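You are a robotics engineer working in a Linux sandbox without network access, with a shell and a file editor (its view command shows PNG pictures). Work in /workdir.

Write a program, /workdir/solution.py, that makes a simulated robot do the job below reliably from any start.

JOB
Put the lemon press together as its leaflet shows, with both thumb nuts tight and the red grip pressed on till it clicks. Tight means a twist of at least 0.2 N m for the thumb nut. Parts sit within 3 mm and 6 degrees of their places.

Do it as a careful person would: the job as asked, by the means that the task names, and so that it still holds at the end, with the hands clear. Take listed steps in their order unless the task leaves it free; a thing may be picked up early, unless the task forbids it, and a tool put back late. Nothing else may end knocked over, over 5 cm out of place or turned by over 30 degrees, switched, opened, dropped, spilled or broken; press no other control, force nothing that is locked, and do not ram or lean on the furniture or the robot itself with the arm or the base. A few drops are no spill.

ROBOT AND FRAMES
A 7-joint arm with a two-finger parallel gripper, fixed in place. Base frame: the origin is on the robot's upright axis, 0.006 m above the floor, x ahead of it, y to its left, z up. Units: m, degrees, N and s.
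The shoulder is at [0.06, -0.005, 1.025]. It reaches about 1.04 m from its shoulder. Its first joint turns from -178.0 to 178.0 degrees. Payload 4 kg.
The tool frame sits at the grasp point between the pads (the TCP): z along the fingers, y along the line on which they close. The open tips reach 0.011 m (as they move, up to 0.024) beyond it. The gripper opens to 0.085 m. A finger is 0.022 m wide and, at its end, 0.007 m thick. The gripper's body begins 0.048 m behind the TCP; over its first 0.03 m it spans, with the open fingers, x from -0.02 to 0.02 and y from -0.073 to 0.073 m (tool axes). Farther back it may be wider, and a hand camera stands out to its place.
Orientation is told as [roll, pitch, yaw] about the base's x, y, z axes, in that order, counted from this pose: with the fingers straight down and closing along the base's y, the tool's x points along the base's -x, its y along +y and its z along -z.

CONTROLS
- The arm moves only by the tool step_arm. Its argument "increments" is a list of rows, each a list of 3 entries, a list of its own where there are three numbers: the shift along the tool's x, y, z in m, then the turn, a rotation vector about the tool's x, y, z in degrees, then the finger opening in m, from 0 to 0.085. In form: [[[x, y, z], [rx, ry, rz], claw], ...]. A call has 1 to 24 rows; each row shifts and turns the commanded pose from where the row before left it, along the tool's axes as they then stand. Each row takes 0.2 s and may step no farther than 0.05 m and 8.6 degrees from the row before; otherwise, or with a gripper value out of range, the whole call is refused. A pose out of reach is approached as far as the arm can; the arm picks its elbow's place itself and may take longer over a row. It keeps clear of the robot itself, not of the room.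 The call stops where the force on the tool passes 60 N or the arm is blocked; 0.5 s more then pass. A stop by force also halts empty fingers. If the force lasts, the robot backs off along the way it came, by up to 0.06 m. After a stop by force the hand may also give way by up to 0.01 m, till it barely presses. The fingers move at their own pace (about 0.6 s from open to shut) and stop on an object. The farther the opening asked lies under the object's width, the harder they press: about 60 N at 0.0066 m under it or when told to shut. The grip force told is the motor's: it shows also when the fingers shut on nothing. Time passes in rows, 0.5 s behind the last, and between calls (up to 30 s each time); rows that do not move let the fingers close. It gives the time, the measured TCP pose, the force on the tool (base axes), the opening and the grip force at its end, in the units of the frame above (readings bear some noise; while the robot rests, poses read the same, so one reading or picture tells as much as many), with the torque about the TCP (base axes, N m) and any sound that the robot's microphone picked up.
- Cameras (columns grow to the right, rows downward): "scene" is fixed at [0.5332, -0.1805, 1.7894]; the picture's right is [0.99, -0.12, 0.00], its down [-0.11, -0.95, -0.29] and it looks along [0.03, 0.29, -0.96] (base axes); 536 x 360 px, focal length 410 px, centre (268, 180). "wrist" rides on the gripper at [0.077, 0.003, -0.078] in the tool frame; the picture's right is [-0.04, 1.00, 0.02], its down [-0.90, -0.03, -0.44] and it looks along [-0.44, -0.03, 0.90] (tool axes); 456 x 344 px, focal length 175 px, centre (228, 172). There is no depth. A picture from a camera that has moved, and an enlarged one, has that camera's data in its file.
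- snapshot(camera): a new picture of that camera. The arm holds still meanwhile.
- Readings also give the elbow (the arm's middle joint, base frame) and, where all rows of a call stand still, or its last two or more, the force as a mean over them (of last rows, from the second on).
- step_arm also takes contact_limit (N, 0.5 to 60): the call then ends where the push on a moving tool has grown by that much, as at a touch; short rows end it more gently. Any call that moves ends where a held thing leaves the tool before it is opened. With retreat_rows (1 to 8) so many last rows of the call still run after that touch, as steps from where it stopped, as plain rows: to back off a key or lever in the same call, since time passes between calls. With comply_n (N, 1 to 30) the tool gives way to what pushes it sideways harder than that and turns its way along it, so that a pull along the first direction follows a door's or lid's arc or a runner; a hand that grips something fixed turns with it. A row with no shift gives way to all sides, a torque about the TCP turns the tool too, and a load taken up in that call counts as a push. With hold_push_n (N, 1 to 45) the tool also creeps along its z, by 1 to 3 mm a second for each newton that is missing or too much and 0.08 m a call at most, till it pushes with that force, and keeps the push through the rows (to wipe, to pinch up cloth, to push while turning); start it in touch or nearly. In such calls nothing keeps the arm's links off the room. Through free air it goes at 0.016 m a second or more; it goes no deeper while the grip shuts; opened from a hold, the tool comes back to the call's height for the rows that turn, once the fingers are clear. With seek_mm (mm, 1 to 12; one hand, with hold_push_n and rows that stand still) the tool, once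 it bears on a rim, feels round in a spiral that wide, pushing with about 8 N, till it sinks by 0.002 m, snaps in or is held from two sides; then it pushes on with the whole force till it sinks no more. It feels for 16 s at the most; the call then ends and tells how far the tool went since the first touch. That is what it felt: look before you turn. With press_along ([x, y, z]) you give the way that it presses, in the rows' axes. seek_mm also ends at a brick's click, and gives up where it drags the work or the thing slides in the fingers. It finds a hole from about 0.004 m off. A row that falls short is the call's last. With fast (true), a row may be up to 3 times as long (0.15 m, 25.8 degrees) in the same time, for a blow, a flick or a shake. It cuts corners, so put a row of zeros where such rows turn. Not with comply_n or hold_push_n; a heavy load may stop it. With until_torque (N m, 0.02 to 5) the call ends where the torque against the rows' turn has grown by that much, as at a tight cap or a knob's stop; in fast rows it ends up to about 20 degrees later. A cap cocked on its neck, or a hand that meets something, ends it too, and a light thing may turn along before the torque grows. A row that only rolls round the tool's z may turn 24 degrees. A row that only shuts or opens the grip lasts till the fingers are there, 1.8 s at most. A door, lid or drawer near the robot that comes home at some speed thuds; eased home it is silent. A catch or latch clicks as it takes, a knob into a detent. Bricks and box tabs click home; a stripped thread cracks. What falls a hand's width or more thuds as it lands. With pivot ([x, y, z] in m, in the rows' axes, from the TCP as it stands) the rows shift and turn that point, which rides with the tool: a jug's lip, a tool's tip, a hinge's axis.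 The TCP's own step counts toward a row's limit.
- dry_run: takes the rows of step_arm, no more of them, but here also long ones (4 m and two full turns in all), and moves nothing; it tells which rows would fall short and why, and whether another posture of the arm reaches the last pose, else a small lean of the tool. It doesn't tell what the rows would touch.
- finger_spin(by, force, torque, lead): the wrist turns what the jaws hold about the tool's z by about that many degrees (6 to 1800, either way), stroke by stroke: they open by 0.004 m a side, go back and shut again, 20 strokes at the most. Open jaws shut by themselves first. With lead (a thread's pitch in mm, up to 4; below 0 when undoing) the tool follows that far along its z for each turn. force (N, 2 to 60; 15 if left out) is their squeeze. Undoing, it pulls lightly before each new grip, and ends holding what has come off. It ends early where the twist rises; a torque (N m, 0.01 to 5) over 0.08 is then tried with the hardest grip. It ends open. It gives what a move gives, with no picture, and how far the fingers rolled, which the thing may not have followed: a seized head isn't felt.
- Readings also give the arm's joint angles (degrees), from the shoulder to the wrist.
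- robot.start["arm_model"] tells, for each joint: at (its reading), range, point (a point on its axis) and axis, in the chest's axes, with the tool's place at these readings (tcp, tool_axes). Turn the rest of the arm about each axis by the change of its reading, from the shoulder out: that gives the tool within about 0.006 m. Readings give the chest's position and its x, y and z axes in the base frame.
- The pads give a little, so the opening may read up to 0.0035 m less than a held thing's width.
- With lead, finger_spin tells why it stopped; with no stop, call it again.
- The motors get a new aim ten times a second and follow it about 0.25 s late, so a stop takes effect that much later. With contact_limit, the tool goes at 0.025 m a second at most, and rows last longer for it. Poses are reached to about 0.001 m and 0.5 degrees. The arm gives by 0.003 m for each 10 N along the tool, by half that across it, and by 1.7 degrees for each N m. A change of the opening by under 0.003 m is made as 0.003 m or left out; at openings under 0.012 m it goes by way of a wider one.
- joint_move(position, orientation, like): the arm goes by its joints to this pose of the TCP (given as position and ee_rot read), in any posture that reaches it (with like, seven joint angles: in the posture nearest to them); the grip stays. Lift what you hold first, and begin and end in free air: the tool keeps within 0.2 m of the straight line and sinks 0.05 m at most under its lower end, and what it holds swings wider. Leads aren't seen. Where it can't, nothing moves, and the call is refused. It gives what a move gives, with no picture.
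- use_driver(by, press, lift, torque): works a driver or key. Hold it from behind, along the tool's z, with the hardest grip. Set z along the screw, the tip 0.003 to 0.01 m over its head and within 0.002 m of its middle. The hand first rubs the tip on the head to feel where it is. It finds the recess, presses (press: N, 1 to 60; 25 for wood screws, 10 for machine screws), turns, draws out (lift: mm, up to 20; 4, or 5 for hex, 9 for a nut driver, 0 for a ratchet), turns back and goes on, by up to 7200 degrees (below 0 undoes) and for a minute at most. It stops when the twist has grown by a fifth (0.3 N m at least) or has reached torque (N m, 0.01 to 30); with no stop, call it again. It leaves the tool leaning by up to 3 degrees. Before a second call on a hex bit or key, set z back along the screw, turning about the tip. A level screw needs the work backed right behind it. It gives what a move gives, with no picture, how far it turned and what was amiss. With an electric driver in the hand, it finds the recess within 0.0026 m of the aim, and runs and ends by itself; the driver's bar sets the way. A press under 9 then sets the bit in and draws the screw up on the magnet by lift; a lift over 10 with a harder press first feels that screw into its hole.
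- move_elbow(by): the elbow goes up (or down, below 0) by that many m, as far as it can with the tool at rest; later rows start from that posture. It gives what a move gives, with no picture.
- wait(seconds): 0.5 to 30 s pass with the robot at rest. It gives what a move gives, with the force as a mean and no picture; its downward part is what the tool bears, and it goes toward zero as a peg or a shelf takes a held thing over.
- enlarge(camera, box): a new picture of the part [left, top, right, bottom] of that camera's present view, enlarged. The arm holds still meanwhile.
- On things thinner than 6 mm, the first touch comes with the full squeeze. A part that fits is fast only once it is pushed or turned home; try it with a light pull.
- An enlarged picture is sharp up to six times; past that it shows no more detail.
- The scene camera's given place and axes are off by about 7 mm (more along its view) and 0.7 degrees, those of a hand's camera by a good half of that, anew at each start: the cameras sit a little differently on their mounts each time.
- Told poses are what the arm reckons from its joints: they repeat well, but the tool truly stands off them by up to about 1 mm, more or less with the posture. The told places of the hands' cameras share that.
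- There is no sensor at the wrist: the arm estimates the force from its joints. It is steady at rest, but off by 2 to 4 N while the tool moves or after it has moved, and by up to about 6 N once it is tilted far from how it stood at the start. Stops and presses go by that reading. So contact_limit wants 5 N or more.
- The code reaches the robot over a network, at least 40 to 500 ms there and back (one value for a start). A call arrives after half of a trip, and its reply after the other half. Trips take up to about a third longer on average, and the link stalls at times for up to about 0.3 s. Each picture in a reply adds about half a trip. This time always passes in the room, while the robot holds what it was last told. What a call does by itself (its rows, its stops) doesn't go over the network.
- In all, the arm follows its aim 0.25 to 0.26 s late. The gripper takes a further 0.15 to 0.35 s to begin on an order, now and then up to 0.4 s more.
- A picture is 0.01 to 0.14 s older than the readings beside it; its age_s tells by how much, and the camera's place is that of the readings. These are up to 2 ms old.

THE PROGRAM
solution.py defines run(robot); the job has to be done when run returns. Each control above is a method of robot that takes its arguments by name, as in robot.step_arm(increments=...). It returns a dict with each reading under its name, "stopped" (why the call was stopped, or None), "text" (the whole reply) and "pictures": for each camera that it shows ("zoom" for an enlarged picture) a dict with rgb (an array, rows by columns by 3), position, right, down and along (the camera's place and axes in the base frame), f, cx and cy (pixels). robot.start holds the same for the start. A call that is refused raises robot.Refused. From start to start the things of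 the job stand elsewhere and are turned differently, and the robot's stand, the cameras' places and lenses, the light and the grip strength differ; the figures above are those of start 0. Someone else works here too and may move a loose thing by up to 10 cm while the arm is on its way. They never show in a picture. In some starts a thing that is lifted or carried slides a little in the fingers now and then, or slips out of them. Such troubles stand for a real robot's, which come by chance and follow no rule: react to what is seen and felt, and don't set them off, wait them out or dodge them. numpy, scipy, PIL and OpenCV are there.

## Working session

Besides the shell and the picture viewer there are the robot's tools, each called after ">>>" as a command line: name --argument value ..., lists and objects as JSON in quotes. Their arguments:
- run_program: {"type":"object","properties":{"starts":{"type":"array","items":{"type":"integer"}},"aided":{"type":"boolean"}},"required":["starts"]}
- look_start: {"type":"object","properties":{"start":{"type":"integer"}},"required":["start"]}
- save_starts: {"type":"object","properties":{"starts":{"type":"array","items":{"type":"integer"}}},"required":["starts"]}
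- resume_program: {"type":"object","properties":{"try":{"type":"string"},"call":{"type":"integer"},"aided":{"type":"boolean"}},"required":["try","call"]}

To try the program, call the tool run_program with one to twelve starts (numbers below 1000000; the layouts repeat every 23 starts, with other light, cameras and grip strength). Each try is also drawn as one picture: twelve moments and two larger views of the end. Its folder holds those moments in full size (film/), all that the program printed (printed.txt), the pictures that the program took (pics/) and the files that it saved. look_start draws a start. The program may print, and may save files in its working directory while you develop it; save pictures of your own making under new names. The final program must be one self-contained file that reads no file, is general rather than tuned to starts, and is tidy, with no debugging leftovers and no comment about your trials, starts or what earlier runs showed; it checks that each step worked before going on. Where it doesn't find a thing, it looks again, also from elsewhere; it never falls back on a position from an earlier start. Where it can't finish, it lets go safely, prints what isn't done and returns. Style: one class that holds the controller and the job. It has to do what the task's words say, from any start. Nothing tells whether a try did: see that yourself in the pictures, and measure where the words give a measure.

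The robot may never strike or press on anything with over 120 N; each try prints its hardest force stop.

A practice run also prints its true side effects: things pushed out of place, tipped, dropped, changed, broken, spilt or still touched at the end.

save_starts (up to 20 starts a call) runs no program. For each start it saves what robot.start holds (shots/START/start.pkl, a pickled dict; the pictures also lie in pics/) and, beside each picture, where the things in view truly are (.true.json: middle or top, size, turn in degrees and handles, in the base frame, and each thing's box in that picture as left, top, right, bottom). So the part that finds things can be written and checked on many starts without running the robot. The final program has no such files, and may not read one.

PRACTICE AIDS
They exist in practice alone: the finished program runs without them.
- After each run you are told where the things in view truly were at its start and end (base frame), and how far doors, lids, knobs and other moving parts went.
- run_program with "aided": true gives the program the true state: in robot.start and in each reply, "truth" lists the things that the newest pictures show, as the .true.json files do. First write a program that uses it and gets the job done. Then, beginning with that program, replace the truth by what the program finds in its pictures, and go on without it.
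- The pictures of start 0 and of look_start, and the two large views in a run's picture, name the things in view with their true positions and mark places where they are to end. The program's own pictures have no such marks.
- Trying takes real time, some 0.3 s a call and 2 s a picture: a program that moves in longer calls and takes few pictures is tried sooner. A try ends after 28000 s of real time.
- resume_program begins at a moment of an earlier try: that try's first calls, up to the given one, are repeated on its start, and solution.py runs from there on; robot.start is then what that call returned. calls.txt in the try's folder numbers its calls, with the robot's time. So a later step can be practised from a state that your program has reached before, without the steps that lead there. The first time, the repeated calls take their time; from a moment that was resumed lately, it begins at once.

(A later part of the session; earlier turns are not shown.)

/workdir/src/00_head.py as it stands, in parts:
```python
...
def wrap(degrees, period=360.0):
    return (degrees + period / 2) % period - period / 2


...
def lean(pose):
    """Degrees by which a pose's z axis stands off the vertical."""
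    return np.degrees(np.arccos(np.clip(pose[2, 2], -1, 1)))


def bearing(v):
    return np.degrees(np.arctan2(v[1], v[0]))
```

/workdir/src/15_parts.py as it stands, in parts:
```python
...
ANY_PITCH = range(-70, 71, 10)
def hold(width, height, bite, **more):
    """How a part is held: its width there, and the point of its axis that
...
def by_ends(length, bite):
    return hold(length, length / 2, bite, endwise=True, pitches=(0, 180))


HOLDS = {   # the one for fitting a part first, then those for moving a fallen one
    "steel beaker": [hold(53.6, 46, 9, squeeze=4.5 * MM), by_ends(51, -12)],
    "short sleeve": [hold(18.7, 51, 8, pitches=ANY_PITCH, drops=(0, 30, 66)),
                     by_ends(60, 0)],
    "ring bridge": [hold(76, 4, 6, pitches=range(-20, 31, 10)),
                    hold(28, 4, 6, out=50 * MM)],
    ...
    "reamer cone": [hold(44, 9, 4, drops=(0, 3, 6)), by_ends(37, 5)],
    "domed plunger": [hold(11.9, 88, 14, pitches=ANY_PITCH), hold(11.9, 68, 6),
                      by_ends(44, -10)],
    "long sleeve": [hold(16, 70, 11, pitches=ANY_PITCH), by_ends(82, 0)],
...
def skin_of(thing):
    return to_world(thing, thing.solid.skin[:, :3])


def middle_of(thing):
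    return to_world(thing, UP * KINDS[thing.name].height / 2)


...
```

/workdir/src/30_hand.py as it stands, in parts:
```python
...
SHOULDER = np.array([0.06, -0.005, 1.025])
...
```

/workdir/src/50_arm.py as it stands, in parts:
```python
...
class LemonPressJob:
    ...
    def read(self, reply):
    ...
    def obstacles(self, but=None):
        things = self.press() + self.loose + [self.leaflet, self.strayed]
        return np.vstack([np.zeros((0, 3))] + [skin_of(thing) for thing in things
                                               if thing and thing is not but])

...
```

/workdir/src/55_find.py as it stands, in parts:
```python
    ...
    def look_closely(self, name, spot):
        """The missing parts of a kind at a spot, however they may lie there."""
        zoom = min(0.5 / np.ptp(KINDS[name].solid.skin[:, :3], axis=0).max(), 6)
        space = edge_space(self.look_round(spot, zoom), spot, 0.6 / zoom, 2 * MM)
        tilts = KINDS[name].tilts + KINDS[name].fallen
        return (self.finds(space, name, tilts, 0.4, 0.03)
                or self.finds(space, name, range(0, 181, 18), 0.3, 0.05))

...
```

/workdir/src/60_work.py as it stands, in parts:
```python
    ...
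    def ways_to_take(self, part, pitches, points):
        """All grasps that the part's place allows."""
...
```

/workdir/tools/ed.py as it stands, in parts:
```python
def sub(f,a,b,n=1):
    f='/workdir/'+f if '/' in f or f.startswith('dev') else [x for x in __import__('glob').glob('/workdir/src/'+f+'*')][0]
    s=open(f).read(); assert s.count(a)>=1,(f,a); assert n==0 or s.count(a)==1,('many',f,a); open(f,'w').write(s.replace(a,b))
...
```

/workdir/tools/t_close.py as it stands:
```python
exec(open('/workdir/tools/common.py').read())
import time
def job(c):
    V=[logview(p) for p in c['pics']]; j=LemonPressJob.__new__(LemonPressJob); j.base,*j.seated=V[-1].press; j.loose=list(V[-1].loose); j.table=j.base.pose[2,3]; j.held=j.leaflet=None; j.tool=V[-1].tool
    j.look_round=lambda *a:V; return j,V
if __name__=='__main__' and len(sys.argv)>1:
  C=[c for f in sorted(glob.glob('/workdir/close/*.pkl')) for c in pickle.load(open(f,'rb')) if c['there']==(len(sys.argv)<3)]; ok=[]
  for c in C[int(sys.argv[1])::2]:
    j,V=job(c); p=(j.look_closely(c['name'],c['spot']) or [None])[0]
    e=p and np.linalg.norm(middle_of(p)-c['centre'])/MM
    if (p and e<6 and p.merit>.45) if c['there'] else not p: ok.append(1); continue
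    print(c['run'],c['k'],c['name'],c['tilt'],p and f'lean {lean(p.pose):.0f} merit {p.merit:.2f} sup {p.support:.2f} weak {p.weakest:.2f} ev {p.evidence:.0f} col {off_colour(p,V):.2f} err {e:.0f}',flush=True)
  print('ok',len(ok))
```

```bash
cd /workdir; cat src/50_arm.py src/55_find.py
```

```text
# --------------------------------------------------------------------- job

class LemonPressJob:
    """Controller of the arm and its camera, and the assembly done with them.

    A RuntimeError is a setback, after which the step is tried again from how
    things then stand. A TimeoutError ends the job.
    """

    def __init__(self, robot):
        self.robot = robot
        self.sounds = ""
        self.knocks = 0
        self.twists = []        # the wrist's readings while a nut is turned
        self.claw = OPEN        # the opening that the fingers are told to hold
        self.read(robot.start)
        self.aim = self.tool    # the pose that the arm is told to hold
        self.lens = dict(robot.start["pictures"]["wrist"], tool=self.tool,
                         opening=OPEN, load=[])
        self.set_mount(np.zeros(6))
        self.table = WORK_HEIGHTS[0]
        self.base = self.leaflet = self.spots = None
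        self.loose, self.seated = [], []
        self.held = None        # its pose is told in the tool frame
        self.strayed = None     # a part that isn't where it last was
        self.looks = {name: [] for name in KINDS}   # where each was looked for
        self.balked = []        # poses of the tool that failed in this step

    # ------------------------------------------------------------- the arm

    def read(self, reply):
        axes = Rotation.from_euler("xyz", reply["ee_rot"], degrees=True)
        self.tool = frame(reply["position"], axes.as_matrix() @ DOWN)
        self.opening = reply["opening"]
        *_, self.swivel, bend, self.wrist = reply["joint angles"]
        self.contorted = abs(self.swivel) > 90 and bend < -30
        self.stopped = reply.get("stopped") or ""
        self.gripping = "left the tool" not in self.stopped and (
            reply["grasp_force"] > 4 or self.opening > self.claw + 2.5 * MM)
        self.sounds += reply.get("heard") or ""
        self.reply = reply

    def row_to(self, pose):
        """The row from the aim to a pose, as finely as the arm takes it."""
        row = inv(self.aim) @ pose
        shift, angles = row[:3, 3].round(4), np.degrees(rotvec(row[:3, :3])).round(2)
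        self.aim = self.aim @ frame(shift, spin(np.radians(angles)))
        return [shift.tolist(), angles.tolist(), self.claw]

    def follow(self, poses, **how):
        """Runs one row for each pose; tells whether the arm got there."""
        for first in range(0, len(poses), 24):
            rows = [self.row_to(pose) for pose in poses[first:first + 24]]
            self.read(self.robot.step_arm(increments=rows, **how))
            short = (self.stopped or angle_between(self.aim, self.tool) > 4
                     or np.linalg.norm((self.aim - self.tool)[:3, 3]) > 0.01)
            if short:
                self.aim = (at_height(self.aim, self.tool[2, 3])
                            if "contact_limit" in how else self.tool)
            if self.held and not self.gripping:
                self.strayed, self.held = self.in_hand()[0], None
                raise RuntimeError("it slipped out of the fingers")
            if "passed its limit" in self.stopped:
                self.knocks += 1
                if self.knocks > 1:
                    raise TimeoutError("the hand keeps meeting something unseen")
            if short:
                return False
        return True

    def move(self, goal, pace=0.045, **how):
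        return self.follow(between(self.aim, goal, pace), **how)

    def trim(self):
        """In free air: takes what the tool stands off its aim into account."""
        error = inv(self.aim) @ self.tool
        gain = 0.5 if np.linalg.norm(error[:3, 3]) < 1.3 * MM else 0.85
        self.aim = self.aim @ frame(gain * error[:3, 3],
                                    spin(gain * rotvec(error[:3, :3])))

    def settle(self, goal, tolerance):
        """Brings the measured pose of the TCP, or of a held part, to the goal."""
        point = self.held.pose if self.held else frame()
        for _ in range(4):
            self.move(goal, 0.01)
            error = ((self.tool - goal) @ point)[:3, 3]
            require(np.linalg.norm(error) < 4 * MM, "the hand is held back")
            if np.hypot(*error[:2]) < tolerance:
                break
            self.trim()

    def descend(self, by, pace, limit):
        """Goes straight down, unless it meets something; tells how far short."""
        goal = self.tool[2, 3] - by
        while by > 0.5 * MM:
            self.move(shifted(self.aim, -UP * by), pace, contact_limit=limit)
            short = self.tool[2, 3] - goal
            if short < 1.5 * MM:
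                return short
            if self.tool[2, 3] - self.aim[2, 3] > 1.5 * MM:
                self.move(at_height(self.aim, self.tool[2, 3] - 0.5 * MM))
            if by - short < 2 * MM:
                return short
            by = short
        return 0

    def set_claw(self, opening):
        self.claw = float(np.clip(opening, 0, OPEN))
        self.follow([self.aim])

    def roll(self, by, pace=22, lead=0.0, **how):
        """Rolls the tool about its own axis, going along it by lead each turn."""
        angles = np.linspace(0, by, int(abs(by) / pace) + 2)[1:]
        self.follow([self.aim @ frame(UP * lead * angle / 360, turn("z", angle))
                     for angle in angles], **how)

    def unwind(self):
        """Rises over all things and brings the joints well within their ranges.

        A wrist that is bent backward gets there by way of being nearly straight.
        """
        for _ in range(3):
            self.rise(WORK_HEIGHTS[1] + 0.1)
            if self.tool[2, 3] > WORK_HEIGHTS[1] + 0.08:
                break
            self.roll(self.wrist / 2)
        azimuth = bearing(wrist_of(self.tool))
        pose = polar_pose(azimuth, 0.62, WORK_HEIGHTS[1] + 0.1, 0, 48)
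        wrists = [(np.copysign(170, self.swivel), -28)] * self.contorted + [(0, 28)]
        for swivel, bend in wrists if self.tool[2, 3] > WORK_HEIGHTS[1] else []:
            axes = Rotation.from_matrix(pose[:3, :3] @ turn("z", swivel) @ DOWN)
            with contextlib.suppress(self.robot.Refused):
                self.read(self.robot.joint_move(
                    position=pose[:3, 3].tolist(),
                    orientation=axes.as_euler("xyz", degrees=True).tolist(),
                    like=[azimuth, 13, 0, 90, swivel, bend, 0]))
                self.aim = self.tool
        self.roll(self.wrist)

    # ---------------------------------------------------------- the camera

    def set_mount(self, mount):
        self.mount = mount
        self.sample_view = make_view(self.lens, mount)

    def view_from(self, tool):
        """The camera's data as they would be with the tool at this pose."""
        return altered(carried(self.sample_view, tool), opening=self.opening,
                       load=self.in_hand(tool))

    def picture(self, points=None, zoom=6.0):
        """A picture from the hand, enlarged round the points that are given."""
        if points is None:
            picture = self.robot.snapshot(camera="wrist")["pictures"]["wrist"]
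        else:
            pixels = project(self.view_from(self.tool), np.atleast_2d(points))[0]
            middle = np.array([self.lens["cx"], self.lens["cy"]])
            low, high = np.clip([pixels.min(0), pixels.max(0)], 0, 2 * middle)
            share = ((0.6 * (high - low) + 5) / middle).max()
            half = middle * np.clip(share, 1 / zoom, 0.95)
            spot = np.clip((low + high) / 2, half, 2 * middle - half)
            box = np.r_[spot - half, spot + half].tolist()
            reply = self.robot.enlarge(camera="wrist", box=box)
            picture = reply["pictures"]["zoom"]
        self.tool = (camera_pose(picture) @ inv(camera_pose(self.lens))
                     @ self.lens["tool"])
        return dict(picture, tool=self.tool, opening=self.opening,
                    load=self.in_hand())

    def view(self, points=None, zoom=6.0):
        return make_view(self.picture(points, zoom), self.mount)

    # ------------------------------------------------------ keeping clear

    def press(self):
        return [self.base] + self.seated

    def in_hand(self, tool=None):
        """The held part, if any, as it stands in the base frame."""
        tool = self.tool if tool is None else tool
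        return [altered(part, pose=tool @ part.pose)
                for part in [self.held] if part]

    def neighbours(self, part):
        return [thing for thing in self.press() + self.loose
                if thing is not part and apart(thing.pose, part.pose) < 0.2]

    def obstacles(self, but=None):
        things = self.press() + self.loose + [self.leaflet, self.strayed]
        return np.vstack([np.zeros((0, 3))] + [skin_of(thing) for thing in things
                                               if thing and thing is not but])

    def clear_height(self, pose, points, margin):
        """The least height of the TCP at which hand and load pass over all."""
        boxes = [BODY_BOXES, finger_boxes(self.opening), finger_boxes(self.claw)]
        if self.held:
            skin = skin_of(self.held)
            boxes.append([[skin.min(0), skin.max(0)]])
        boxes = np.vstack(boxes)
        return pose[2, 3] + max(headroom(pose, boxes, points, margin),
                                self.table + PEG + margin - lowest(pose, boxes))

    def clear(self, pose, margin=0.014):
        """The nearest pose above this one that is in reach and in free air."""
        points = self.obstacles()
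        for _ in range(3):
            height = self.clear_height(pose, points, margin)
            pose = within_reach(at_height(pose, height))
        return pose

    def way_to(self, goal):
        """Poses that lead up, over whatever is in the way, and down to the goal."""
        points = self.obstacles()
        way = [self.aim] + between(self.aim, goal, 0.02)
        if self.held:       # a load is carried low and raised late
            way = [at_height(pose, min(pose[2, 3], max(
                self.aim[2, 3], goal[2, 3] - 1.2 * apart(pose, goal)))) for pose in way]
        margin = 0.025 if len(way) > 8 else 0.01
        for _ in range(2):
            need = [self.clear_height(pose, points, margin) for pose in way]
            need = np.max([need, np.r_[need[1:], 0], np.r_[0, need[:-1]]], 0)
            need = np.minimum(np.maximum.accumulate(need),
                              np.maximum.accumulate(need[::-1])[::-1])
            way = [within_reach(at_height(*pair)) for pair in zip(way, need)]
        poses = [self.aim]
        for pose in way + [goal]:
            poses += between(poses[-1], pose, 0.02)
        return thinned(poses) + [goal] * STILL_ROWS

    def travel(self, goal):
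        there = self.follow(self.way_to(goal))
        if self.contorted or not (there or self.stopped):   # a joint is at its end
            self.unwind()
            there = self.follow(self.way_to(goal))
        if not there:
            self.balked.append(goal)
            raise RuntimeError("the arm was stopped on its way")
        self.raise_elbow()
        self.trim()

    def raise_elbow(self):
        """Undoes the elbow's sinking to one side in the course of long moves."""
        top = SHOULDER + wrist_of(self.aim) - FOREARM * forearm_of(self.aim)
        sunk = top[2] - self.reply["elbow"][2]
        if sunk > 0.07:
            with contextlib.suppress(self.robot.Refused):
                self.robot.move_elbow(by=round(sunk - 0.01, 3))
                self.follow([self.aim])

    def rise(self, height=0.0):
        """Goes straight up to a height, and at least to above the press."""
        height = max(self.aim[2, 3], self.table + 0.28, height)
        self.follow([within_reach(pose) for pose in
                     between(self.aim, at_height(self.aim, height), 0.02)])
        self.trim()

    def unease(self, pose, openings, points):
        """The cost of working at a pose; infinite where the hand has no room."""
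        over_table = lowest(pose, BODY_BOXES) - self.table
        if over_table < BOARD + 3 * MM:
            return np.inf
        fingers = np.vstack([finger_boxes(opening) for opening in openings])
        slim = fingers[:, 1, 0] < 0.015
        shafts = fingers[slim] - [[0, 0, 0], [0, 0, 7 * MM]]
        room = clearances(pose, np.vstack(
            [fingers[slim], shafts, fingers[~slim], BODY_BOXES]), points) / MM
        tips, shaft, body = map(min, np.split(room, [slim.sum(), 2 * slim.sum()]))
        wrist = wrist_of(pose)
        forearm = frame(SHOULDER + wrist, spin(swing(UP, -forearm_of(pose))))
        if tips < 0.3 or body < 4 or clearances(forearm, FOREARM_BOX, points) < 0:
            return np.inf
        slant, heading = posture(pose)
        alike = sum((pose[:3, 1] @ other[:3, 1]) ** 6 for other in self.balked
                    if apart(pose, other) < 0.06)
        return (12 * np.exp(-shaft / 2.5) + 20 * np.exp(-body / 6) + 10 * alike
                + 3 * np.exp(-tips) + 4 * slant @ slant + 8 * (over_table < PEG)
                + 0.1 * max(abs(heading - bearing(wrist)) - 110, 0)
                + 60 * max(np.linalg.norm(wrist) - 0.68, 0))

    # ----------------------------------------------------------- searching

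    def spot_base(self):
        """The base's bearing, roughly, from wide views of the robot's front."""
        views = []
        for i, azimuth in enumerate(range(30, -31, -15)):
            radius, pitch = (0.58, 36) if i % 2 else (0.5, 18)
            self.travel(polar_pose(azimuth, radius, WORK_HEIGHTS[1] + 0.07, 0, pitch))
            views.append(self.view())
        space = edge_space(views, SHOULDER + [0.45, 0, 0], 0.7, 4 * MM)
        guesses = proposals(space, "base", USUAL_SCALE, TABLE_HEIGHTS[::2])
        best = max(itertools.islice(guesses, 8),
                   key=lambda guess: guess.score - 0.3 * off_colour(guess, views))
        return bearing(best.pose[:3, 3] - SHOULDER)

    def sweep(self, azimuth):
        """Wide and enlarged pictures of the table to both sides of a bearing."""
        wide, tiles = [], []
        for heading, stops in ((-90, range(-38, 63, 20)), (90, range(52, -49, -20))):
            for i, stop in enumerate(stops):
                self.travel(self.clear(polar_pose(
                    azimuth + stop, 0.55, WORK_HEIGHTS[1] + 0.03, heading,
                    6 if i % 2 else 18)))
                wide.append(self.picture())
                under = bearing(self.view_from(self.tool).eye - SHOULDER)
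                for radius in (0.41, 0.75):
                    spot = polar_pose(under, radius, TABLE_HEIGHTS.mean(), 0, 0)
                    tiles.append(self.picture(spot[:3, 3], 2))
        return wide, tiles

    def pad_pictures(self):
        return [self.picture(apply(self.tool, [0, side * 0.046, -0.01]), 2.6)
                for side in (-1, 1)]

    def survey(self):
        """Calibrates the camera and finds the base, the leaflet and the parts."""
        self.unwind()
        pictures, tiles, pads = [], [], self.pad_pictures()
        for azimuth in (self.spot_base(), -25, 25):
            pads += self.pad_pictures()
            wide, more = self.sweep(azimuth)
            pictures, tiles = pictures + wide + more, tiles + more
            mount, features = calibrate(pictures)
            mount = mount_by_pads(pads + self.pad_pictures(), mount)
            views = [make_view(tile, mount) for tile in tiles]
            space = edge_space(views, SHOULDER + [0.45, 0, 0], 0.7, 4 * MM)
            base = find_base(space, USUAL_SCALE, TABLE_HEIGHTS)
            if base.support > SEEN:
                break
        else:
            raise TimeoutError("the base is nowhere to be seen")
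        self.set_mount(mount)
        self.base, self.table = base, base.pose[2, 3]
        self.leaflet = leaflet_among(features, self.table)
        self.take_stock(edge_space(views, base.pose[:3, 3], 0.64, 2 * MM))

    def take_stock(self, space):
        for name in filter(self.missing, KINDS):
            self.loose += self.finds(space, name, KINDS[name].tilts, 0.2)
        for name in filter(self.missing, KINDS):
            self.comb(space, name)
        self.spots = spots_amid(space, [self.base] + self.loose, self.table)

    def missing(self, name):
        things = self.press() + self.loose + self.in_hand()
        return KINDS[name].count - sum(thing.name == name for thing in things)

    def finds(self, space, name, tilts, least, doubt=0.1):
        """The missing parts of a kind that a space shows at these tilts. Those
        that might be features of the base are doubted."""
        floors = self.table + np.array(
            [0, BOARD, RAIL] if KINDS[name].period == 180 else [0, BOARD])
        found = [part for tilt in tilts for part in candidates(
            space, name, self.base.scale, floors, tilt, self.seated + self.loose)]
        for part in found:
            part.merit -= doubt * overlap(self.base, part)
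        parts = []
        for part in sorted(found, key=lambda part: -part.merit):
            if part.merit > least and not any(overlap(part, other) for other in
                                              parts + self.seated + self.loose):
                parts.append(part)
        return parts[:self.missing(name)]

    def look_round(self, spot, zoom=1.5):
        """Views from above of the table round a spot."""
        spot = np.r_[spot[:2], self.table + RAIL]
        azimuth = bearing(spot - SHOULDER)
        side = np.copysign(1, posture(self.aim)[1] - azimuth)
        views = []
        for out, aside in ((-1, -1), (1, -1), (1, 0), (-1, 0), (-1, 1), (1, 1)):
            offset = turn("z", azimuth) @ [0.06 * out, 0.1 * (aside - side), 0.27]
            self.travel(self.clear(frame(spot + offset,
                                         hand_axes(azimuth + 90 * side, 15))))
            views.append(self.view(spot, zoom))
        return views

    def look_closely(self, name, spot):
        """The missing parts of a kind at a spot, however they may lie there."""
        zoom = min(0.5 / np.ptp(KINDS[name].solid.skin[:, :3], axis=0).max(), 6)
        space = edge_space(self.look_round(spot, zoom), spot, 0.6 / zoom, 2 * MM)
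        tilts = KINDS[name].tilts + KINDS[name].fallen
        return (self.finds(space, name, tilts, 0.4, 0.03)
                or self.finds(space, name, range(0, 181, 18), 0.3, 0.05))

    def comb(self, space, name):
        """Looks closely at the likeliest places of a space for a missing part."""
        known = [thing for thing in self.seated + self.loose + [self.leaflet] if thing]
        spots = itertools.chain(
            map(middle_of, self.finds(space, name, KINDS[name].tilts, 0.15)),
            odd_spots(space, name, self.table + RAIL, known))
        fresh = (spot for spot in spots if MOST_LOOKS > sum(
            np.hypot(*(spot - other)[:2]) < 0.025 for other in self.looks[name]))
        for spot in itertools.islice(fresh, 4):
            parts = self.look_closely(name, spot)
            self.loose += parts
            self.looks[name] += [spot] * (1 if parts else MOST_LOOKS)
            if not self.missing(name):
                return

    def review(self, space, name):
        """Combs a space for a part, and for others that have left their places."""
        names = [name]
        for part in self.loose:
            found = fit(altered(part, rough=0.6 * MM), space.views,
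                        leeway(3, 3, 3, 3), 5 * MM, self.neighbours(part))
            if found.support < SEEN / 2 and found.odds < -40:
                self.forget(part)
                names.append(part.name)
        for each in filter(self.missing, dict.fromkeys(names)):
            self.comb(space, each)

    def search(self, name):
        """Looks for a missing part near where it last was, then everywhere."""
        strayed, self.strayed = self.strayed, None
        if strayed:
            spot = strayed.pose[:3, 3]
            self.review(edge_space(self.look_round(spot), spot, 0.26, 2 * MM),
                        strayed.name)
        if self.missing(name):
            spot = self.base.pose[:3, 3]
            _, tiles = self.sweep(bearing(spot - SHOULDER) + np.random.uniform(-9, 9))
            views = [make_view(tile, self.mount) for tile in tiles]
            self.review(edge_space(views, spot, 0.7, 2 * MM), name)

    def forget(self, part):
        self.loose = [other for other in self.loose if other is not part]

    def lose(self, part):
        self.forget(part)
        self.strayed = part

    def shift_press(self, pose):
        """Moves the press so that its base comes to this pose."""
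        change = pose @ inv(self.base.pose)
        for thing in self.press():
            thing.pose = change @ thing.pose

    def confirm_press(self, base):
        if base.support < 0.7 * SEEN:
            self.find_press()

    def find_press(self):
        """Finds the press anew, which sets the step back."""
        spot = self.base.pose[:3, 3]
        space = edge_space(self.look_round(spot), spot, 0.25, 4 * MM)
        base = find_base(space, self.base.scale, [self.table])
        require(base.support > 0.5 * SEEN, "the press is nowhere to be seen")
        yaw = wrap(bearing(base.pose[:, 0]) - bearing(self.base.pose[:, 0]), 180)
        self.shift_press(frame(np.r_[base.pose[:2, 3], self.table],
                               turn("z", yaw) @ self.base.pose[:3, :3]))
        raise RuntimeError("the press was not in its place")
```

```bash
cd /workdir; sed -n 1,290p src/60_work.py
```

```text
    # ------------------------------------------------------------ planning

    def seat_of(self, step):
        offset = np.array([step.x, 0, step.foot]) * self.base.scale
        return self.base.pose @ frame(offset)

    def free_spot(self):
        """A level place in easy reach, as far as may be from all things."""
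        places, edges = self.spots[:, :2], self.spots[:, 2]
        room = cKDTree(self.obstacles()[:, :2]).query(places)[0]
        reach = np.linalg.norm(places - SHOULDER[:2], axis=1)
        cost = (20 * np.maximum(edges - 0.3, 0) + 20 * np.exp(-room / 0.04)
                + 100 * np.maximum(abs(reach - 0.5) - 0.14, 0))
        return frame(np.r_[places[cost.argmin()], self.table])

    def lift_over(self, seat):
        """How far above a seat a part is when it is clear of the press."""
        skin = np.vstack([skin_of(thing) for thing in self.press()]) - seat[:3, 3]
        near = (apart(seat, self.base.pose) < 0.03) | (np.hypot(*skin.T[:2]) < 0.03)
        return skin[near, 2].max(initial=self.table + PEG - seat[2, 3]) + 0.01

    def placing(self, part, grasp, seat, points, tilts=None):
        """The cheapest way to bring a part so held to a seat: its cost, the
        part's pose in the seat's frame, and the height of its release. Tilts
        are given where the seat is a spot of the table."""
        period, lift = KINDS[part.name].period, self.lift_over(seat)
        openings = (width_of(part), min(width_of(part) + RELEASE, OPEN))
        hinge = grasp[:3, 0 if hold_of(part).endwise else 1]
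        best = (np.inf, None, 0)
        for tilt in tilts or [0]:
            axes = spin(hinge * np.radians(tilt))
            tilted = resting(altered(part, pose=frame(axes=axes)), 0).pose
            for yaw in range(0, 360, 180 if period == 180 else 15):
                twist = frame(axes=turn("z", yaw)) @ (tilted if tilt else frame())
                pose = seat @ twist @ grasp
                if not (in_reach(pose) and in_reach(shifted(pose, UP * lift))):
                    continue
                for drop in (0, 10) if tilts else hold_of(part).drops:
                    cost = 1.5 * np.sqrt(drop) + 0.2 * abs(tilt) + tilt ** 2 / 200
                    if cost < best[0]:
                        cost += self.unease(shifted(pose, UP * drop * MM),
                                            openings, points)
                        if cost < best[0]:
                            best = (cost, twist, drop * MM)
        return best

    def ways_to_take(self, part, pitches, points):
        """All grasps that the part's place allows."""
        width, skin = width_of(part), skin_of(part)
        floor = min(skin[:, 2].min(), self.table + BOARD + 2 * MM) + 1.5 * MM
        poses = [part.pose]
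        if part.name in REVERSIBLE and lean(part.pose) > 60:
            poses.append(swung(part, spin(np.pi * part.pose[:3, 0])).pose)
        for pose, pitch in itertools.product(poses, pitches):
            headings = np.arange(0, 360, 15) + bearing(pose[2].round(3))
            if KINDS[part.name].period == 180:      # an arm, or the boss's facets
                headings = (0, 180) if hold_of(part).out else np.arange(5.6, 360, 11.25)
            for heading in headings:
                tool = pose @ grasp_of(part, heading, pitch)
                sunk = max(floor - lowest(tool, finger_boxes(width)), 0)
                tool = shifted(tool, UP * sunk)
                if (sunk > 9 * MM or not in_reach(tool)
                        or not in_reach(shifted(tool, UP * 0.05))):
                    continue
                for slack, price in ((16 * MM, 2 * len(self.balked)), (8 * MM, 3)):
                    opening = min(width + slack, OPEN)
                    cost = price + self.unease(tool, (width, opening), points)
                    hand = np.vstack([BODY_BOXES, finger_boxes(opening)])
                    if cost == np.inf or clearances(tool, hand, skin).min() < 2.5 * MM:
                        continue
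                    yield SimpleNamespace(
                        part=part, pose=pose, grasp=inv(pose) @ tool,
                        pitch=pitch, opening=opening,
                        cost=(cost + 0.5 * sunk / MM + 20 * abs(tool[2, 1])
                              + 0.005 * angle_between(tool, self.aim)))
                    if cost < 3:
                        break

    def best_way(self, parts, seat, aside):
        """The grasp that best suits both a part's place and a seat, or None."""
        best, least = None, np.inf
        for part in parts:
            points, tried = self.obstacles(but=part), set()
            pitches = (range(-180, 180, 10) if aside and not hold_of(part).endwise
                       else hold_of(part).pitches)
            ways = self.ways_to_take(part, pitches, points)
            tilts = resting_tilts(part) if aside else None
            for way in sorted(ways, key=lambda way: way.cost):
                fresh = way.pitch not in tried or KINDS[part.name].period == 180
                if fresh and way.cost < least:
                    tried.add(way.pitch)
                    way.cost += self.placing(part, way.grasp, seat, points, tilts)[0]
                    if way.cost < least:
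                        best, least = altered(way, aside=aside), way.cost
        return best

    def change_hold(self, part):
        """Has a fallen part be taken by its next hold; tells whether it has one."""
        fallen = (part.pose[2, 3] < self.table + BOARD if KINDS[part.name].period == 180
                  else abs(lean(part.pose) - 90) < 30)
        last, part.hold = part.hold, int(fallen) * (part.hold + 1) % len(HOLDS[part.name])
        return part.hold != last

    def choose(self, parts, step):
        """How to take one of the parts: for its seat if that can be done, else
        to put it down nearer, or else to take away what is in its way."""
        ready = [part for part in parts if part.name == step.name and not part.hold
                 and (lean(part.pose) < 8 or part.name in REVERSIBLE)]
        direct = self.best_way(ready, self.seat_of(step), False)
        if direct and (direct.cost < 17 or direct.part.aside or self.balked):
            return direct
        spot = self.free_spot()
        way = self.best_way(parts, spot, True)
        if direct and not (way and way.cost + 10 < direct.cost):
            return direct
        near = [other for other in self.loose
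                if any(apart(other.pose, part.pose) < 0.11 for part in parts)]
        for _ in HOLDS[parts[0].name][1:]:
            way = way or self.best_way(filter(self.change_hold, parts), spot, True)
        way = way or self.best_way(near, spot, True)
        if not way:
            self.lose(parts[0])
            raise RuntimeError("the hand can't get at it")
        return way

    # -------------------------------------------------------------- taking

    def confirm_loose(self, part, found):
        """Takes over a loose part's new fit, or counts the part as strayed."""
        if found.support < SEEN:
            self.lose(part)
            raise RuntimeError("it is not where it was seen")
        part.pose = found.pose

    def inspect(self, way):
        """Measures a loose part from close by."""
        views = []
        for side in (-1, 1):
            pose = way.pose @ way.grasp @ frame((0, side * 0.04, 0))
            self.travel(self.clear(shifted(pose, UP * 0.08)))
            views.append(self.view(skin_of(way.part)))
        self.confirm_loose(way.part,
                           attitude_of(way.part, views, self.neighbours(way.part)))

    def sight_loose(self, part):
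        freedom = leeway(1.5, 0.7, 0, 2 * bool(KINDS[part.name].period))
        self.confirm_loose(part, fit(part, [self.view(skin_of(part))], freedom,
                                     3 * MM, self.neighbours(part)))

    def depth_round(self, part, tool):
        """How far the fingers reach down past the top of a part."""
        return skin_of(part)[:, 2].max() - lowest(tool, finger_boxes(self.claw))

    def take(self, way):
        part = way.part
        part.pose, self.claw = way.pose, way.opening
        rise = self.depth_round(part, part.pose @ way.grasp) + 0.012
        self.travel(shifted(part.pose @ way.grasp, UP * rise))
        self.sight_loose(part)
        pose = part.pose @ way.grasp
        self.settle(shifted(pose, UP * rise), 0.8 * MM)
        short = self.descend(self.tool[2, 3] - pose[2, 3], 4 * MM, 7)
        down = short < 4.5 * MM
        if down:
            if short > 1.5 * MM:    # a finger stands on a board
                self.move(shifted(self.aim, UP * 1.5 * MM))
            self.sight_loose(part)
            self.set_claw(width_of(part) - hold_of(part).squeeze)
        if not (down and self.gripping
                and abs(self.opening + MM - width_of(part)) < 3.5 * MM):
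            self.set_claw(way.opening)
            self.balked.append(pose)
            self.change_hold(part)
            raise RuntimeError("the fingers did not get round it")
        self.forget(part)
        self.held = altered(part, pose=inv(self.tool) @ part.pose,
                            aside=way.aside, tilts=resting_tilts(part))
        self.held.pose[1, 3] -= to_world(self.held, UP * hold_of(part).height)[1]
        self.sounds, self.looks[part.name] = "", []
        self.lift()
        self.sight_held()

    def lift(self):
        """Draws the held part up off its pegs, unless it sticks."""
        start, force = self.aim, self.reply["contact_force"][2]
        for height in (0.012, 0.04):
            self.move(shifted(start, UP * height), 0.01)
            if force - self.reply["contact_force"][2] > 10:
                self.move(start, 3 * MM)
                self.strayed = self.release()
                raise RuntimeError("it is stuck")

    def fetch(self, step):
        self.search(step.name)
        parts = [part for part in self.loose if part.name == step.name]
        require(parts, "it is nowhere to be seen")
        way = self.choose(parts, step)
        self.claw = way.opening
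        self.inspect(way)
        self.take(self.choose([way.part], step))

    def sight_held(self):
        """Measures how the part sits in the fingers, where it may have slid."""
        part, = self.in_hand()
        period, skin = KINDS[part.name].period, skin_of(part)
        views = [altered(self.view(np.vstack([skin, skin - UP * 6 * MM])), load=[])]
        pinch = to_world(part, UP * hold_of(part).height)
        freedom = leeway(1, 0.5, 0.6, 3 * bool(period),
                         pivot=pinch - part.pose[:3, 3])
        found = fit(part, views, freedom, 3 * MM)
        axis = UP if period else self.tool[:3, 1]
        angles = (0, -20, 20) if period == 60 else (0, -7, 7)
        guesses = [altered(guess, pose=shifted(guess.pose, -UP * slide * MM))
                   for guess in [swung(part, spin(axis * np.radians(angle)), pinch)
                                 for angle in angles]
                   for slide in (-3, 0, 4, 8, 12)]
        slid = best_fit(guesses, views, 3 * freedom)
        if slid.support > found.support + 0.1:
            found = slid
        if found.support < SEEN:
            self.held.aside = True
            raise RuntimeError("it sits askew in the fingers")
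        self.held.pose = inv(self.tool) @ found.pose

    # ------------------------------------------------------------- placing

    def tool_for(self, pose, above=0.0):
        """The tool's pose that brings the held part to, or above, this pose."""
        return shifted(pose, UP * above) @ inv(self.held.pose)

    def foot(self):
        return self.in_hand()[0].pose[2, 3]

    def release(self):
        """Opens the fingers and draws them off the part."""
        part, = self.in_hand()
        self.held = None
        self.set_claw(width_of(part) + RELEASE)
        self.draw_off(part)
        return part

    def draw_off(self, part):
        rise = self.depth_round(part, self.tool) + 0.012
        self.move(shifted(self.aim, UP * rise), 0.008)

    def set_aside(self):
        """Sets the held part down on a free spot of the table."""
        spot = self.free_spot()
        near = np.linalg.norm(self.spots[:, :2] - spot[:2, 3], axis=1) < 0.025
        self.spots[near, 2] += 0.5
        cost, twist, _ = self.placing(self.held, inv(self.held.pose), spot,
                                      self.obstacles(), self.held.tilts)
        require(cost < np.inf, "there is no room to set it down")
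        self.travel(self.tool_for(spot @ twist, 2 * PEG))
        require(self.descend(PEG, 5 * MM, 9) < 3 * MM, "the spot is not free")
        room = lowest(self.tool, BODY_BOXES) - self.table - 3 * MM
        self.descend(min(PEG + 12 * MM, room), 2 * MM, 6)
        require(skin_of(*self.in_hand())[:, 2].min() > self.table - 10 * MM,
                "nothing bears it")
        part = self.release()
        if lean(part.pose) < 8:
            self.loose.append(part)
        else:
            self.strayed = part

    def vantage(self, hover, side, marks):
        """A pose to one side of hover from which the marks show well."""
        def merit(pose):
            seen = in_sight(self.view_from(pose), marks)
            return seen.mean() - 2 * np.linalg.norm((pose - hover)[:3, 3])

        ahead = turn("z", posture(hover)[1])
        return max((self.clear(shifted(hover, ahead @ [-back, side * 0.045, 0]))
                    for back in (0, 0.03, 0.06, 0.09, 0.12, 0.16)), key=merit)

    def guides_of(self, step):
        """What guides a step's part, each with the points to be looked at."""
        guides = [thing for thing in self.press() if thing.name in step.guides] or [
            altered(self.base, solid=ROD_TIP,
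                    pose=self.base.pose @ frame((x * self.base.scale, 0, 0)))
            for x in ([step.x] if step.x else [-ROD_X * MM, ROD_X * MM])]
        for guide in guides:
            skin = guide.solid.skin[:, :3]
            skin = skin[np.hypot(*skin.T[:2]) < 0.04]
            yield guide, to_world(guide, skin[skin[:, 2] > skin[:, 2].max() - 0.025])

    def sight_seat(self, step, hover):
        """Measures the press from two sides; gives the seat's pose."""
        whole, close = [], []
        marks = [points for _, points in self.guides_of(step)]
```

```bash
cd /workdir; sed -n 290,560p src/60_work.py; cat src/90_run.py; cat tools/t_plan.py; cat tools/E.sh
```

```text
        marks = [points for _, points in self.guides_of(step)]
        for side in (-1, 1):
            self.travel(self.vantage(hover, side, np.vstack(marks)))
            whole.append(self.view(skin_of(self.base)))
            close += [self.view(points) for points in marks]
        base = fit(self.base, whole + close, leeway(2, 0.5, 0, 2), 4 * MM,
                   self.seated)
        self.confirm_press(base)
        self.shift_press(base.pose)
        places = []
        for guide, _ in self.guides_of(step):
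            others = [thing for thing in self.seated if thing is not guide]
            found = fit(guide, close, leeway(1.5, 0.7), 3 * MM, others)
            places.append((found if found.support > 0.8 * SEEN else guide).pose[:3, 3])
        seat = self.seat_of(step)
        seat[:2, 3] = np.mean(places, 0)[:2]
        if KINDS[step.name].period == 180:
            seat[:3, :3] = turn("z", bearing(places[1] - places[0]))
        return seat

    def insert(self, step, seat, drop):
        """Lowers the held part into its seat, feeling round where it is stopped."""
        entry, caught, home = to_world(
            self.base, np.outer([step.entry, step.caught, step.foot], UP))[:, 2]
        end = home + (drop or -1.5 * MM)
        require(self.descend(self.foot() - entry - 6 * MM, 5 * MM, 9) < 3 * MM,
                "something is in the way to its seat")
        for miss, offset in enumerate(FEELING):
            if miss:
                self.move(shifted(self.aim, UP * 5 * MM), 3 * MM)
            if self.foot() > entry:
                self.sight_held()
            above = self.tool_for(shifted(seat, offset), self.foot() - home)
            self.settle(above, 0.45 * MM if self.foot() > entry else 3 * MM)
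            first = max(min(self.foot(), entry) - 0.012, end)
            if self.descend(self.foot() - first, 1.5 * MM, 7) < 1.5 * MM:
                self.descend(self.foot() - end - 0.012, 5 * MM, 12)
                self.descend(self.foot() - end, 1.5 * MM, 8)
            if self.foot() < caught:
                return
        raise RuntimeError("it does not go into its seat")

    def put(self, step):
        seat = self.seat_of(step)
        lift = self.lift_over(seat)
        cost, twist, drop = self.placing(self.held, inv(self.held.pose), seat,
                                         self.obstacles())
        if cost == np.inf:
            self.held.aside = True
            raise RuntimeError("so held, it can't be brought to its seat")
        seat = self.sight_seat(step, self.tool_for(seat @ twist, lift)) @ twist
        self.sight_held()
        self.travel(self.tool_for(seat, lift))
        self.confirm_press(fit(self.base, [self.view(skin_of(self.base))],
                               leeway(1.5, 0.5, 0, 1), 3 * MM, self.seated))
        self.insert(step, seat, drop)
        if step.name == "thumb nut":
            self.twists = []
            self.turn_nut(180, 7.6, NUT_TIGHT)      # onto the first thread
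        self.strayed = self.release()

    def check_seat(self, step):
        """Counts the part that was let go over its seat as seated, if it is."""
        part, seat = self.strayed, self.seat_of(step)
        yaw = bearing(part.pose[:, 0]) - bearing(seat[:, 0])
        yaw *= KINDS[part.name].period != 180
        home = altered(part, pose=seat @ frame(axes=turn("z", yaw)))
        hover, views = self.clear(self.aim), []
        for side in (-1, 1):
            self.travel(self.vantage(hover, side, skin_of(home)))
            views.append(self.view(skin_of(home)))
        found = measure(home, views, self.press())
        elsewhere = measure(part, views, self.press())
        if elsewhere.support > found.support + 0.05:
            found = elsewhere
        if found.support < SEEN:
            self.search(part.name)
            self.strayed = part if self.missing(part.name) else None
            raise RuntimeError("it does not show in its seat")
        self.strayed = None
        off = middle_of(found) - middle_of(home)
        spare = step.caught - step.foot if step.name in FASTENED else 0
        if np.hypot(*off[:2]) > 5 * MM or off[2] > spare + 3 * MM or lean(found.pose) > 6:
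            self.loose.append(found)
            raise RuntimeError("it does not sit right")
        self.seated.append(found)

    # ----------------------------------------------------------- fastening

    def turn_nut(self, by, pace, twist):
        """Turns the gripped nut on, as far as the wrist allows; tells whether
        it resists by that twist more than it did while it ran free."""
        self.roll(np.clip(self.wrist + WRIST_SWING, 1, by), pace, THREAD_LEAD,
                  until_torque=twist + 0.08)
        self.twists.append(self.reply["torque"][2])
        return ("torque" in self.stopped
                or self.twists[-1] > np.median(self.twists[:20]) + twist)

    def over_nut(self, nut):
        return frame(nut.pose[:3, 3]) @ grasp_of(nut, posture(self.aim)[1], 0)

    def sight_nut(self, nut):
        """Measures the press, which a nut may have turned, and then the nut."""
        pivot = nut.pose[:3, 3]
        base = best_fit(
            [swung(self.base, turn("z", -angle), pivot) for angle in range(0, 17, 4)],
            [self.view(skin_of(self.base))],
            leeway(0.7, 0, 0, 2, pivot=pivot - self.base.pose[:3, 3]),
            others=self.seated)
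        if base.support < SEEN:
            self.set_claw(width_of(nut) + NUT_SLACK)
            self.draw_off(nut)
            self.find_press()
        self.shift_press(base.pose)
        views = [self.view(skin_of(nut))]
        found = best_fit(yawed(nut), views, leeway(1, 2, 0, 8), 5 * MM)
        if found.support > SEEN:
            nut.pose = found.pose
        elif not self.gripping:
            self.strayed = self.seated.pop()
            raise RuntimeError("it does not show on its rod")

    def regrip(self, nut):
        """Takes a nut by two of its flats, with the wrist rolled back."""
        self.set_claw(width_of(nut) + NUT_SLACK)
        room = WRIST_SWING - self.wrist
        askew = (posture(self.aim)[1] + room - bearing(nut.pose[:, 0])) % 60
        self.roll(askew - room)
        self.sight_nut(nut)
        self.settle(self.over_nut(nut), 0.7 * MM)
        self.set_claw(width_of(nut) - hold_of(nut).squeeze)

    def tighten(self, nut):
        """Bears down on a nut, so that the base stands firmer, and turns it by
        degrees. It is tight if it twice resists enough or takes the press along."""
        if self.wrist + WRIST_SWING < 70:
            self.regrip(nut)
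        self.move(shifted(self.aim, -UP * 8 * MM), 2 * MM)
        stand, signs = self.base.pose, 0
        for _ in range(12):
            signs += self.turn_nut(5, 2, NUT_TIGHT)
            self.sight_nut(nut)
            signs += 2 * (angle_between(stand, self.base.pose) > 2.5)
            if signs >= 2:
                break
        self.move(at_height(self.aim, self.tool[2, 3]), 2 * MM)
        self.set_claw(width_of(nut) + NUT_SLACK)
        return signs >= 2

    def screw_down(self, nut, seat):
        """Runs a started nut down its rod, the last turn in small portions, and
        tightens it."""
        self.claw = width_of(nut) + NUT_SLACK
        self.travel(shifted(self.over_nut(nut), UP * 0.025))
        require(self.descend(0.025, 4 * MM, 7) < 3 * MM,
                "the fingers did not get round it")
        for _ in range(MOST_PORTIONS):
            if not self.gripping or self.wrist + WRIST_SWING < PORTION:
                self.regrip(nut)
            stand, gap = self.base.pose, nut.pose[2, 3] - seat[2, 3]
            by = np.clip(360 * (gap - 1.3 * MM) / THREAD_LEAD, PORTION, 180)
            resists = self.turn_nut(by, 7.6, NUT_SEATED)
            self.sight_nut(nut)
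            if (resists and gap < 3 * MM or angle_between(stand, self.base.pose) > 2
                    ) and self.tighten(nut):
                break
        else:
            self.set_claw(width_of(nut) + NUT_SLACK)
            raise TimeoutError("a thumb nut does not come tight")
        self.draw_off(nut)
        if gap > 3 * MM:
            raise TimeoutError("a thumb nut jams on its rod")

    def press_home(self, grip):
        """Pushes on the seated grip with the shut fingers until it clicks."""
        top = to_world(grip, UP * KINDS[grip.name].height)
        above = frame(top + UP * (tip_reach(0) + 0.012),
                      hand_axes(posture(self.aim)[1]))
        for force in (25, 45, 45):
            if "snap" in self.sounds or "click" in self.sounds:
                return
            self.travel(above)
            self.set_claw(0)
            self.settle(above, 0.8 * MM)
            self.descend(0.018, 1.5 * MM, 6)
            self.follow([self.aim] * 12, hold_push_n=force)
            self.move(shifted(above, UP * 0.04), 0.008)
            self.aim = self.tool
        if not ("snap" in self.sounds or "click" in self.sounds):
            raise TimeoutError("the grip does not click")

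    # ------------------------------------------------------- the whole job

    def advance(self, step):
        """Does the next thing that a step needs; tells whether it is done."""
        if len(self.seated) > STEPS.index(step):
            if step.name == "thumb nut":
                self.screw_down(self.seated[-1], self.seat_of(step))
            if step.name == "palm grip":
                self.press_home(self.seated[-1])
            return True
        if self.held and self.held.aside:
            self.set_aside()
        elif self.held:
            self.put(step)
        elif (self.strayed and self.strayed.name == step.name
              and apart(self.strayed.pose, self.seat_of(step)) < 0.02):
            self.check_seat(step)
        else:
            self.fetch(step)
        return False

    def carry_out(self, step):
        self.balked = []
        for _ in range(MOST_ACTIONS):
            try:
                if self.advance(step):
                    return
            except (RuntimeError, self.robot.Refused) as setback:
                print(f"{step.name}: {setback}")
                if not self.held:
                    self.rise()
        raise TimeoutError(f"the {step.name} could not be fitted")

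    def let_down(self):
        """Lowers the held part onto whatever is under it, and lets it go."""
        self.descend(self.foot() - self.table + 0.01, 4 * MM, 7)
        self.strayed = self.release()

    def retreat(self):
        self.rise()
        self.claw = OPEN
        self.travel(self.clear(polar_pose(
            bearing(wrist_of(self.aim)), 0.4, WORK_HEIGHTS[1] + 0.1, 0, 0)))

    def withdraw(self):
        """Sets down what the hand still holds and takes it clear of the press."""
        for action in (self.set_aside, self.let_down, self.retreat):
            if bool(self.held) != (action == self.retreat):
                with contextlib.suppress(RuntimeError, TimeoutError,
                                         self.robot.Refused):
                    action()

    def work(self):
        steps = list(STEPS)
        try:
            self.survey()
            while steps:
                self.carry_out(steps[0])
                steps.pop(0)
            print("The lemon press is assembled.")
        except (RuntimeError, TimeoutError, self.robot.Refused) as reason:
            print(f"Stopped, as {reason}. Not done:",
                  ", ".join(step.name for step in steps))
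        self.withdraw()


def run(robot):
    LemonPressJob(robot).work()
import sys; A=sys.argv[1:]; sys.argv=sys.argv[:1]
exec(open('/workdir/tools/t_close.py').read())
for a in A:
    run,k=a.split(',')
    c=next(c for c in pickle.load(open(f'/workdir/close/{run}.pkl','rb')) if c['k']==int(k)); j,V=job(c); name=c['name']
    S=pickle.load(open('/workdir/runs/'+run.replace('_','_start')+'/states.pkl','rb')); s=S[min(S)]
    j.spots=s['spots']; j.leaflet=SimpleNamespace(pose=s['leaflet'][0],solid=SimpleNamespace(skin=s['leaflet'][1]),scale=3); j.strayed=None; j.balked=[]; j.aim=j.tool
    j.loose=[t for t in j.loose if min(np.linalg.norm(middle_of(t)-q['centre']) for q in V[-1].truth[t.name])<.02]
    p,=j.look_closely(name,c['spot']); j.loose.append(p)
    print(run,k,name,'leaflet gap',cKDTree(skin_of(j.leaflet)).query(skin_of(p))[0].min().round(3))
    for h in range(len(HOLDS[name])):
        p.hold=h; w=j.best_way([p],j.free_spot(),True); n=len(list(j.ways_to_take(p,hold_of(p).pitches if hold_of(p).endwise else range(-180,180,10),j.obstacles(but=p))))
        print('   hold',h,'grasps',n,w and f'pitch {w.pitch} cost {w.cost:.0f} slant {180-lean(w.pose@w.grasp):.0f}')
#!/bin/bash
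# E.sh NNN : compact events per start
for d in /workdir/runs/$1_*; do echo "$(basename $d): $(grep '!!!!!\|Traceback\|Error' $d/log.txt | sed "s/!!!!! //; s/RuntimeError//; s/vs truth.*tilt/tilt/; s/thumb nut/nut/; s/guide bush/bush/; s/palm grip/grip/; s/reamer cone/cone/; s/steel beaker/beaker/; s/the fingers did not get round it/NOTROUND/; s/it is not where it was seen/NOTTHERE/; s/it is nowhere to be seen/NOWHERE/; s/it sits askew in the fingers/ASKEW/; s/it slipped out of the fingers/SLIP/; s/the arm was stopped on its way/ARMSTOP/; s/[()'\"]//g" | uniq -c | sed 's/^ *1 //; s/^ *\([0-9]*\) /\1x /' | paste -sd'|')"; done
```

```bash
cd /workdir; cat > /tmp/t_p2.py <<'EOF'
import sys; A=sys.argv[1:]; sys.argv=sys.argv[:1]
exec(open('/workdir/tools/t_close.py').read())
for a in A:
    run,k=a.split(',')
    c=next(c for c in pickle.load(open(f'/workdir/close/{run}.pkl','rb')) if c['k']==int(k)); j,V=job(c); name=c['name']
    S=pickle.load(open('/workdir/runs/'+run.replace('_','_start')+'/states.pkl','rb')); s=S[min(S)]
    j.spots=s['spots']; j.leaflet=SimpleNamespace(pose=s['leaflet'][0],solid=SimpleNamespace(skin=s['leaflet'][1]),scale=3); j.strayed=None; j.balked=[]; j.aim=j.tool
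    j.loose=[t for t in j.loose if min(np.linalg.norm(middle_of(t)-q['centre']) for q in V[-1].truth[t.name])<.02]
    p,=j.look_closely(name,c['spot']); j.loose.append(p)
    print(run,k,name,'lean',lean(p.pose).round(),'r',np.linalg.norm((middle_of(p)-SHOULDER)[:2]).round(3),'axis bearing rel',wrap(bearing(p.pose[:,2])-bearing(middle_of(p)-SHOULDER)).round(),'leaflet gap',cKDTree(skin_of(j.leaflet)).query(skin_of(p))[0].min().round(3))
    for h,b in ((88,14),(88,6),(78,6),(78,14),(68,6),(68,14),(100,6)):
        HOLDS[name][1]=hold(11.9,h,b); p.hold=1
        n=len(list(j.ways_to_take(p,range(-180,180,10),j.obstacles(but=p))))
        print('   ',h,b,n,end=';')
    print()
EOF
python3 /tmp/t_p2.py 034_125,178 034_119,272 034_119,303 2>&1 | tail -12
```

```text
034_125 178 domed plunger lean 108.0 r 0.684 axis bearing rel 154.0 leaflet gap 0.001
    88 14 0;    88 6 0;    78 6 0;    78 14 0;    68 6 0;    68 14 0;    100 6 0;
034_119 272 domed plunger lean 114.0 r 0.708 axis bearing rel 22.0 leaflet gap 0.002
    88 14 11;    88 6 11;    78 6 3;    78 14 5;    68 6 0;    68 14 0;    100 6 11;
034_119 303 domed plunger lean 116.0 r 0.731 axis bearing rel 62.0 leaflet gap 0.002
    88 14 0;    88 6 0;    78 6 1;    78 14 2;    68 6 0;    68 14 0;    100 6 0;
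```

```bash
cd /workdir; cat tools/ed.py; python3 - <<'EOF'
exec(open('/workdir/tools/ed.py').read())
sub('15','''[hold(11.9, 88, 14, pitches=ANY_PITCH), hold(11.9, 68, 6),
                      by_ends(44, -10)],''','''[hold(11.9, 88, 14, pitches=ANY_PITCH), by_ends(44, -10)],''')
EOF
grep -n '"domed plunger": \[' src/15_parts.py; tools/build.sh dev; df -h /workdir | tail -1; du -sh runs
```

```text
def sub(f,a,b,n=1):
    f='/workdir/'+f if '/' in f or f.startswith('dev') else [x for x in __import__('glob').glob('/workdir/src/'+f+'*')][0]
    s=open(f).read(); assert s.count(a)>=1,(f,a); assert n==0 or s.count(a)==1,('many',f,a); open(f,'w').write(s.replace(a,b))
def cut(f,a,b,new):
    f=[x for x in __import__('glob').glob('/workdir/src/'+f+'*')][0]
    s=open(f).read(); i=s.index(a); j=s.index(b,i+1) if b else len(s); open(f,'w').write(s[:i]+new+s[j:])
121:    "domed plunger": [hold(11.9, 88, 14, pitches=ANY_PITCH), by_ends(44, -10)],
2345 solution.py
/dev/vda        252G   14G   68G  17% /
11G	runs
```

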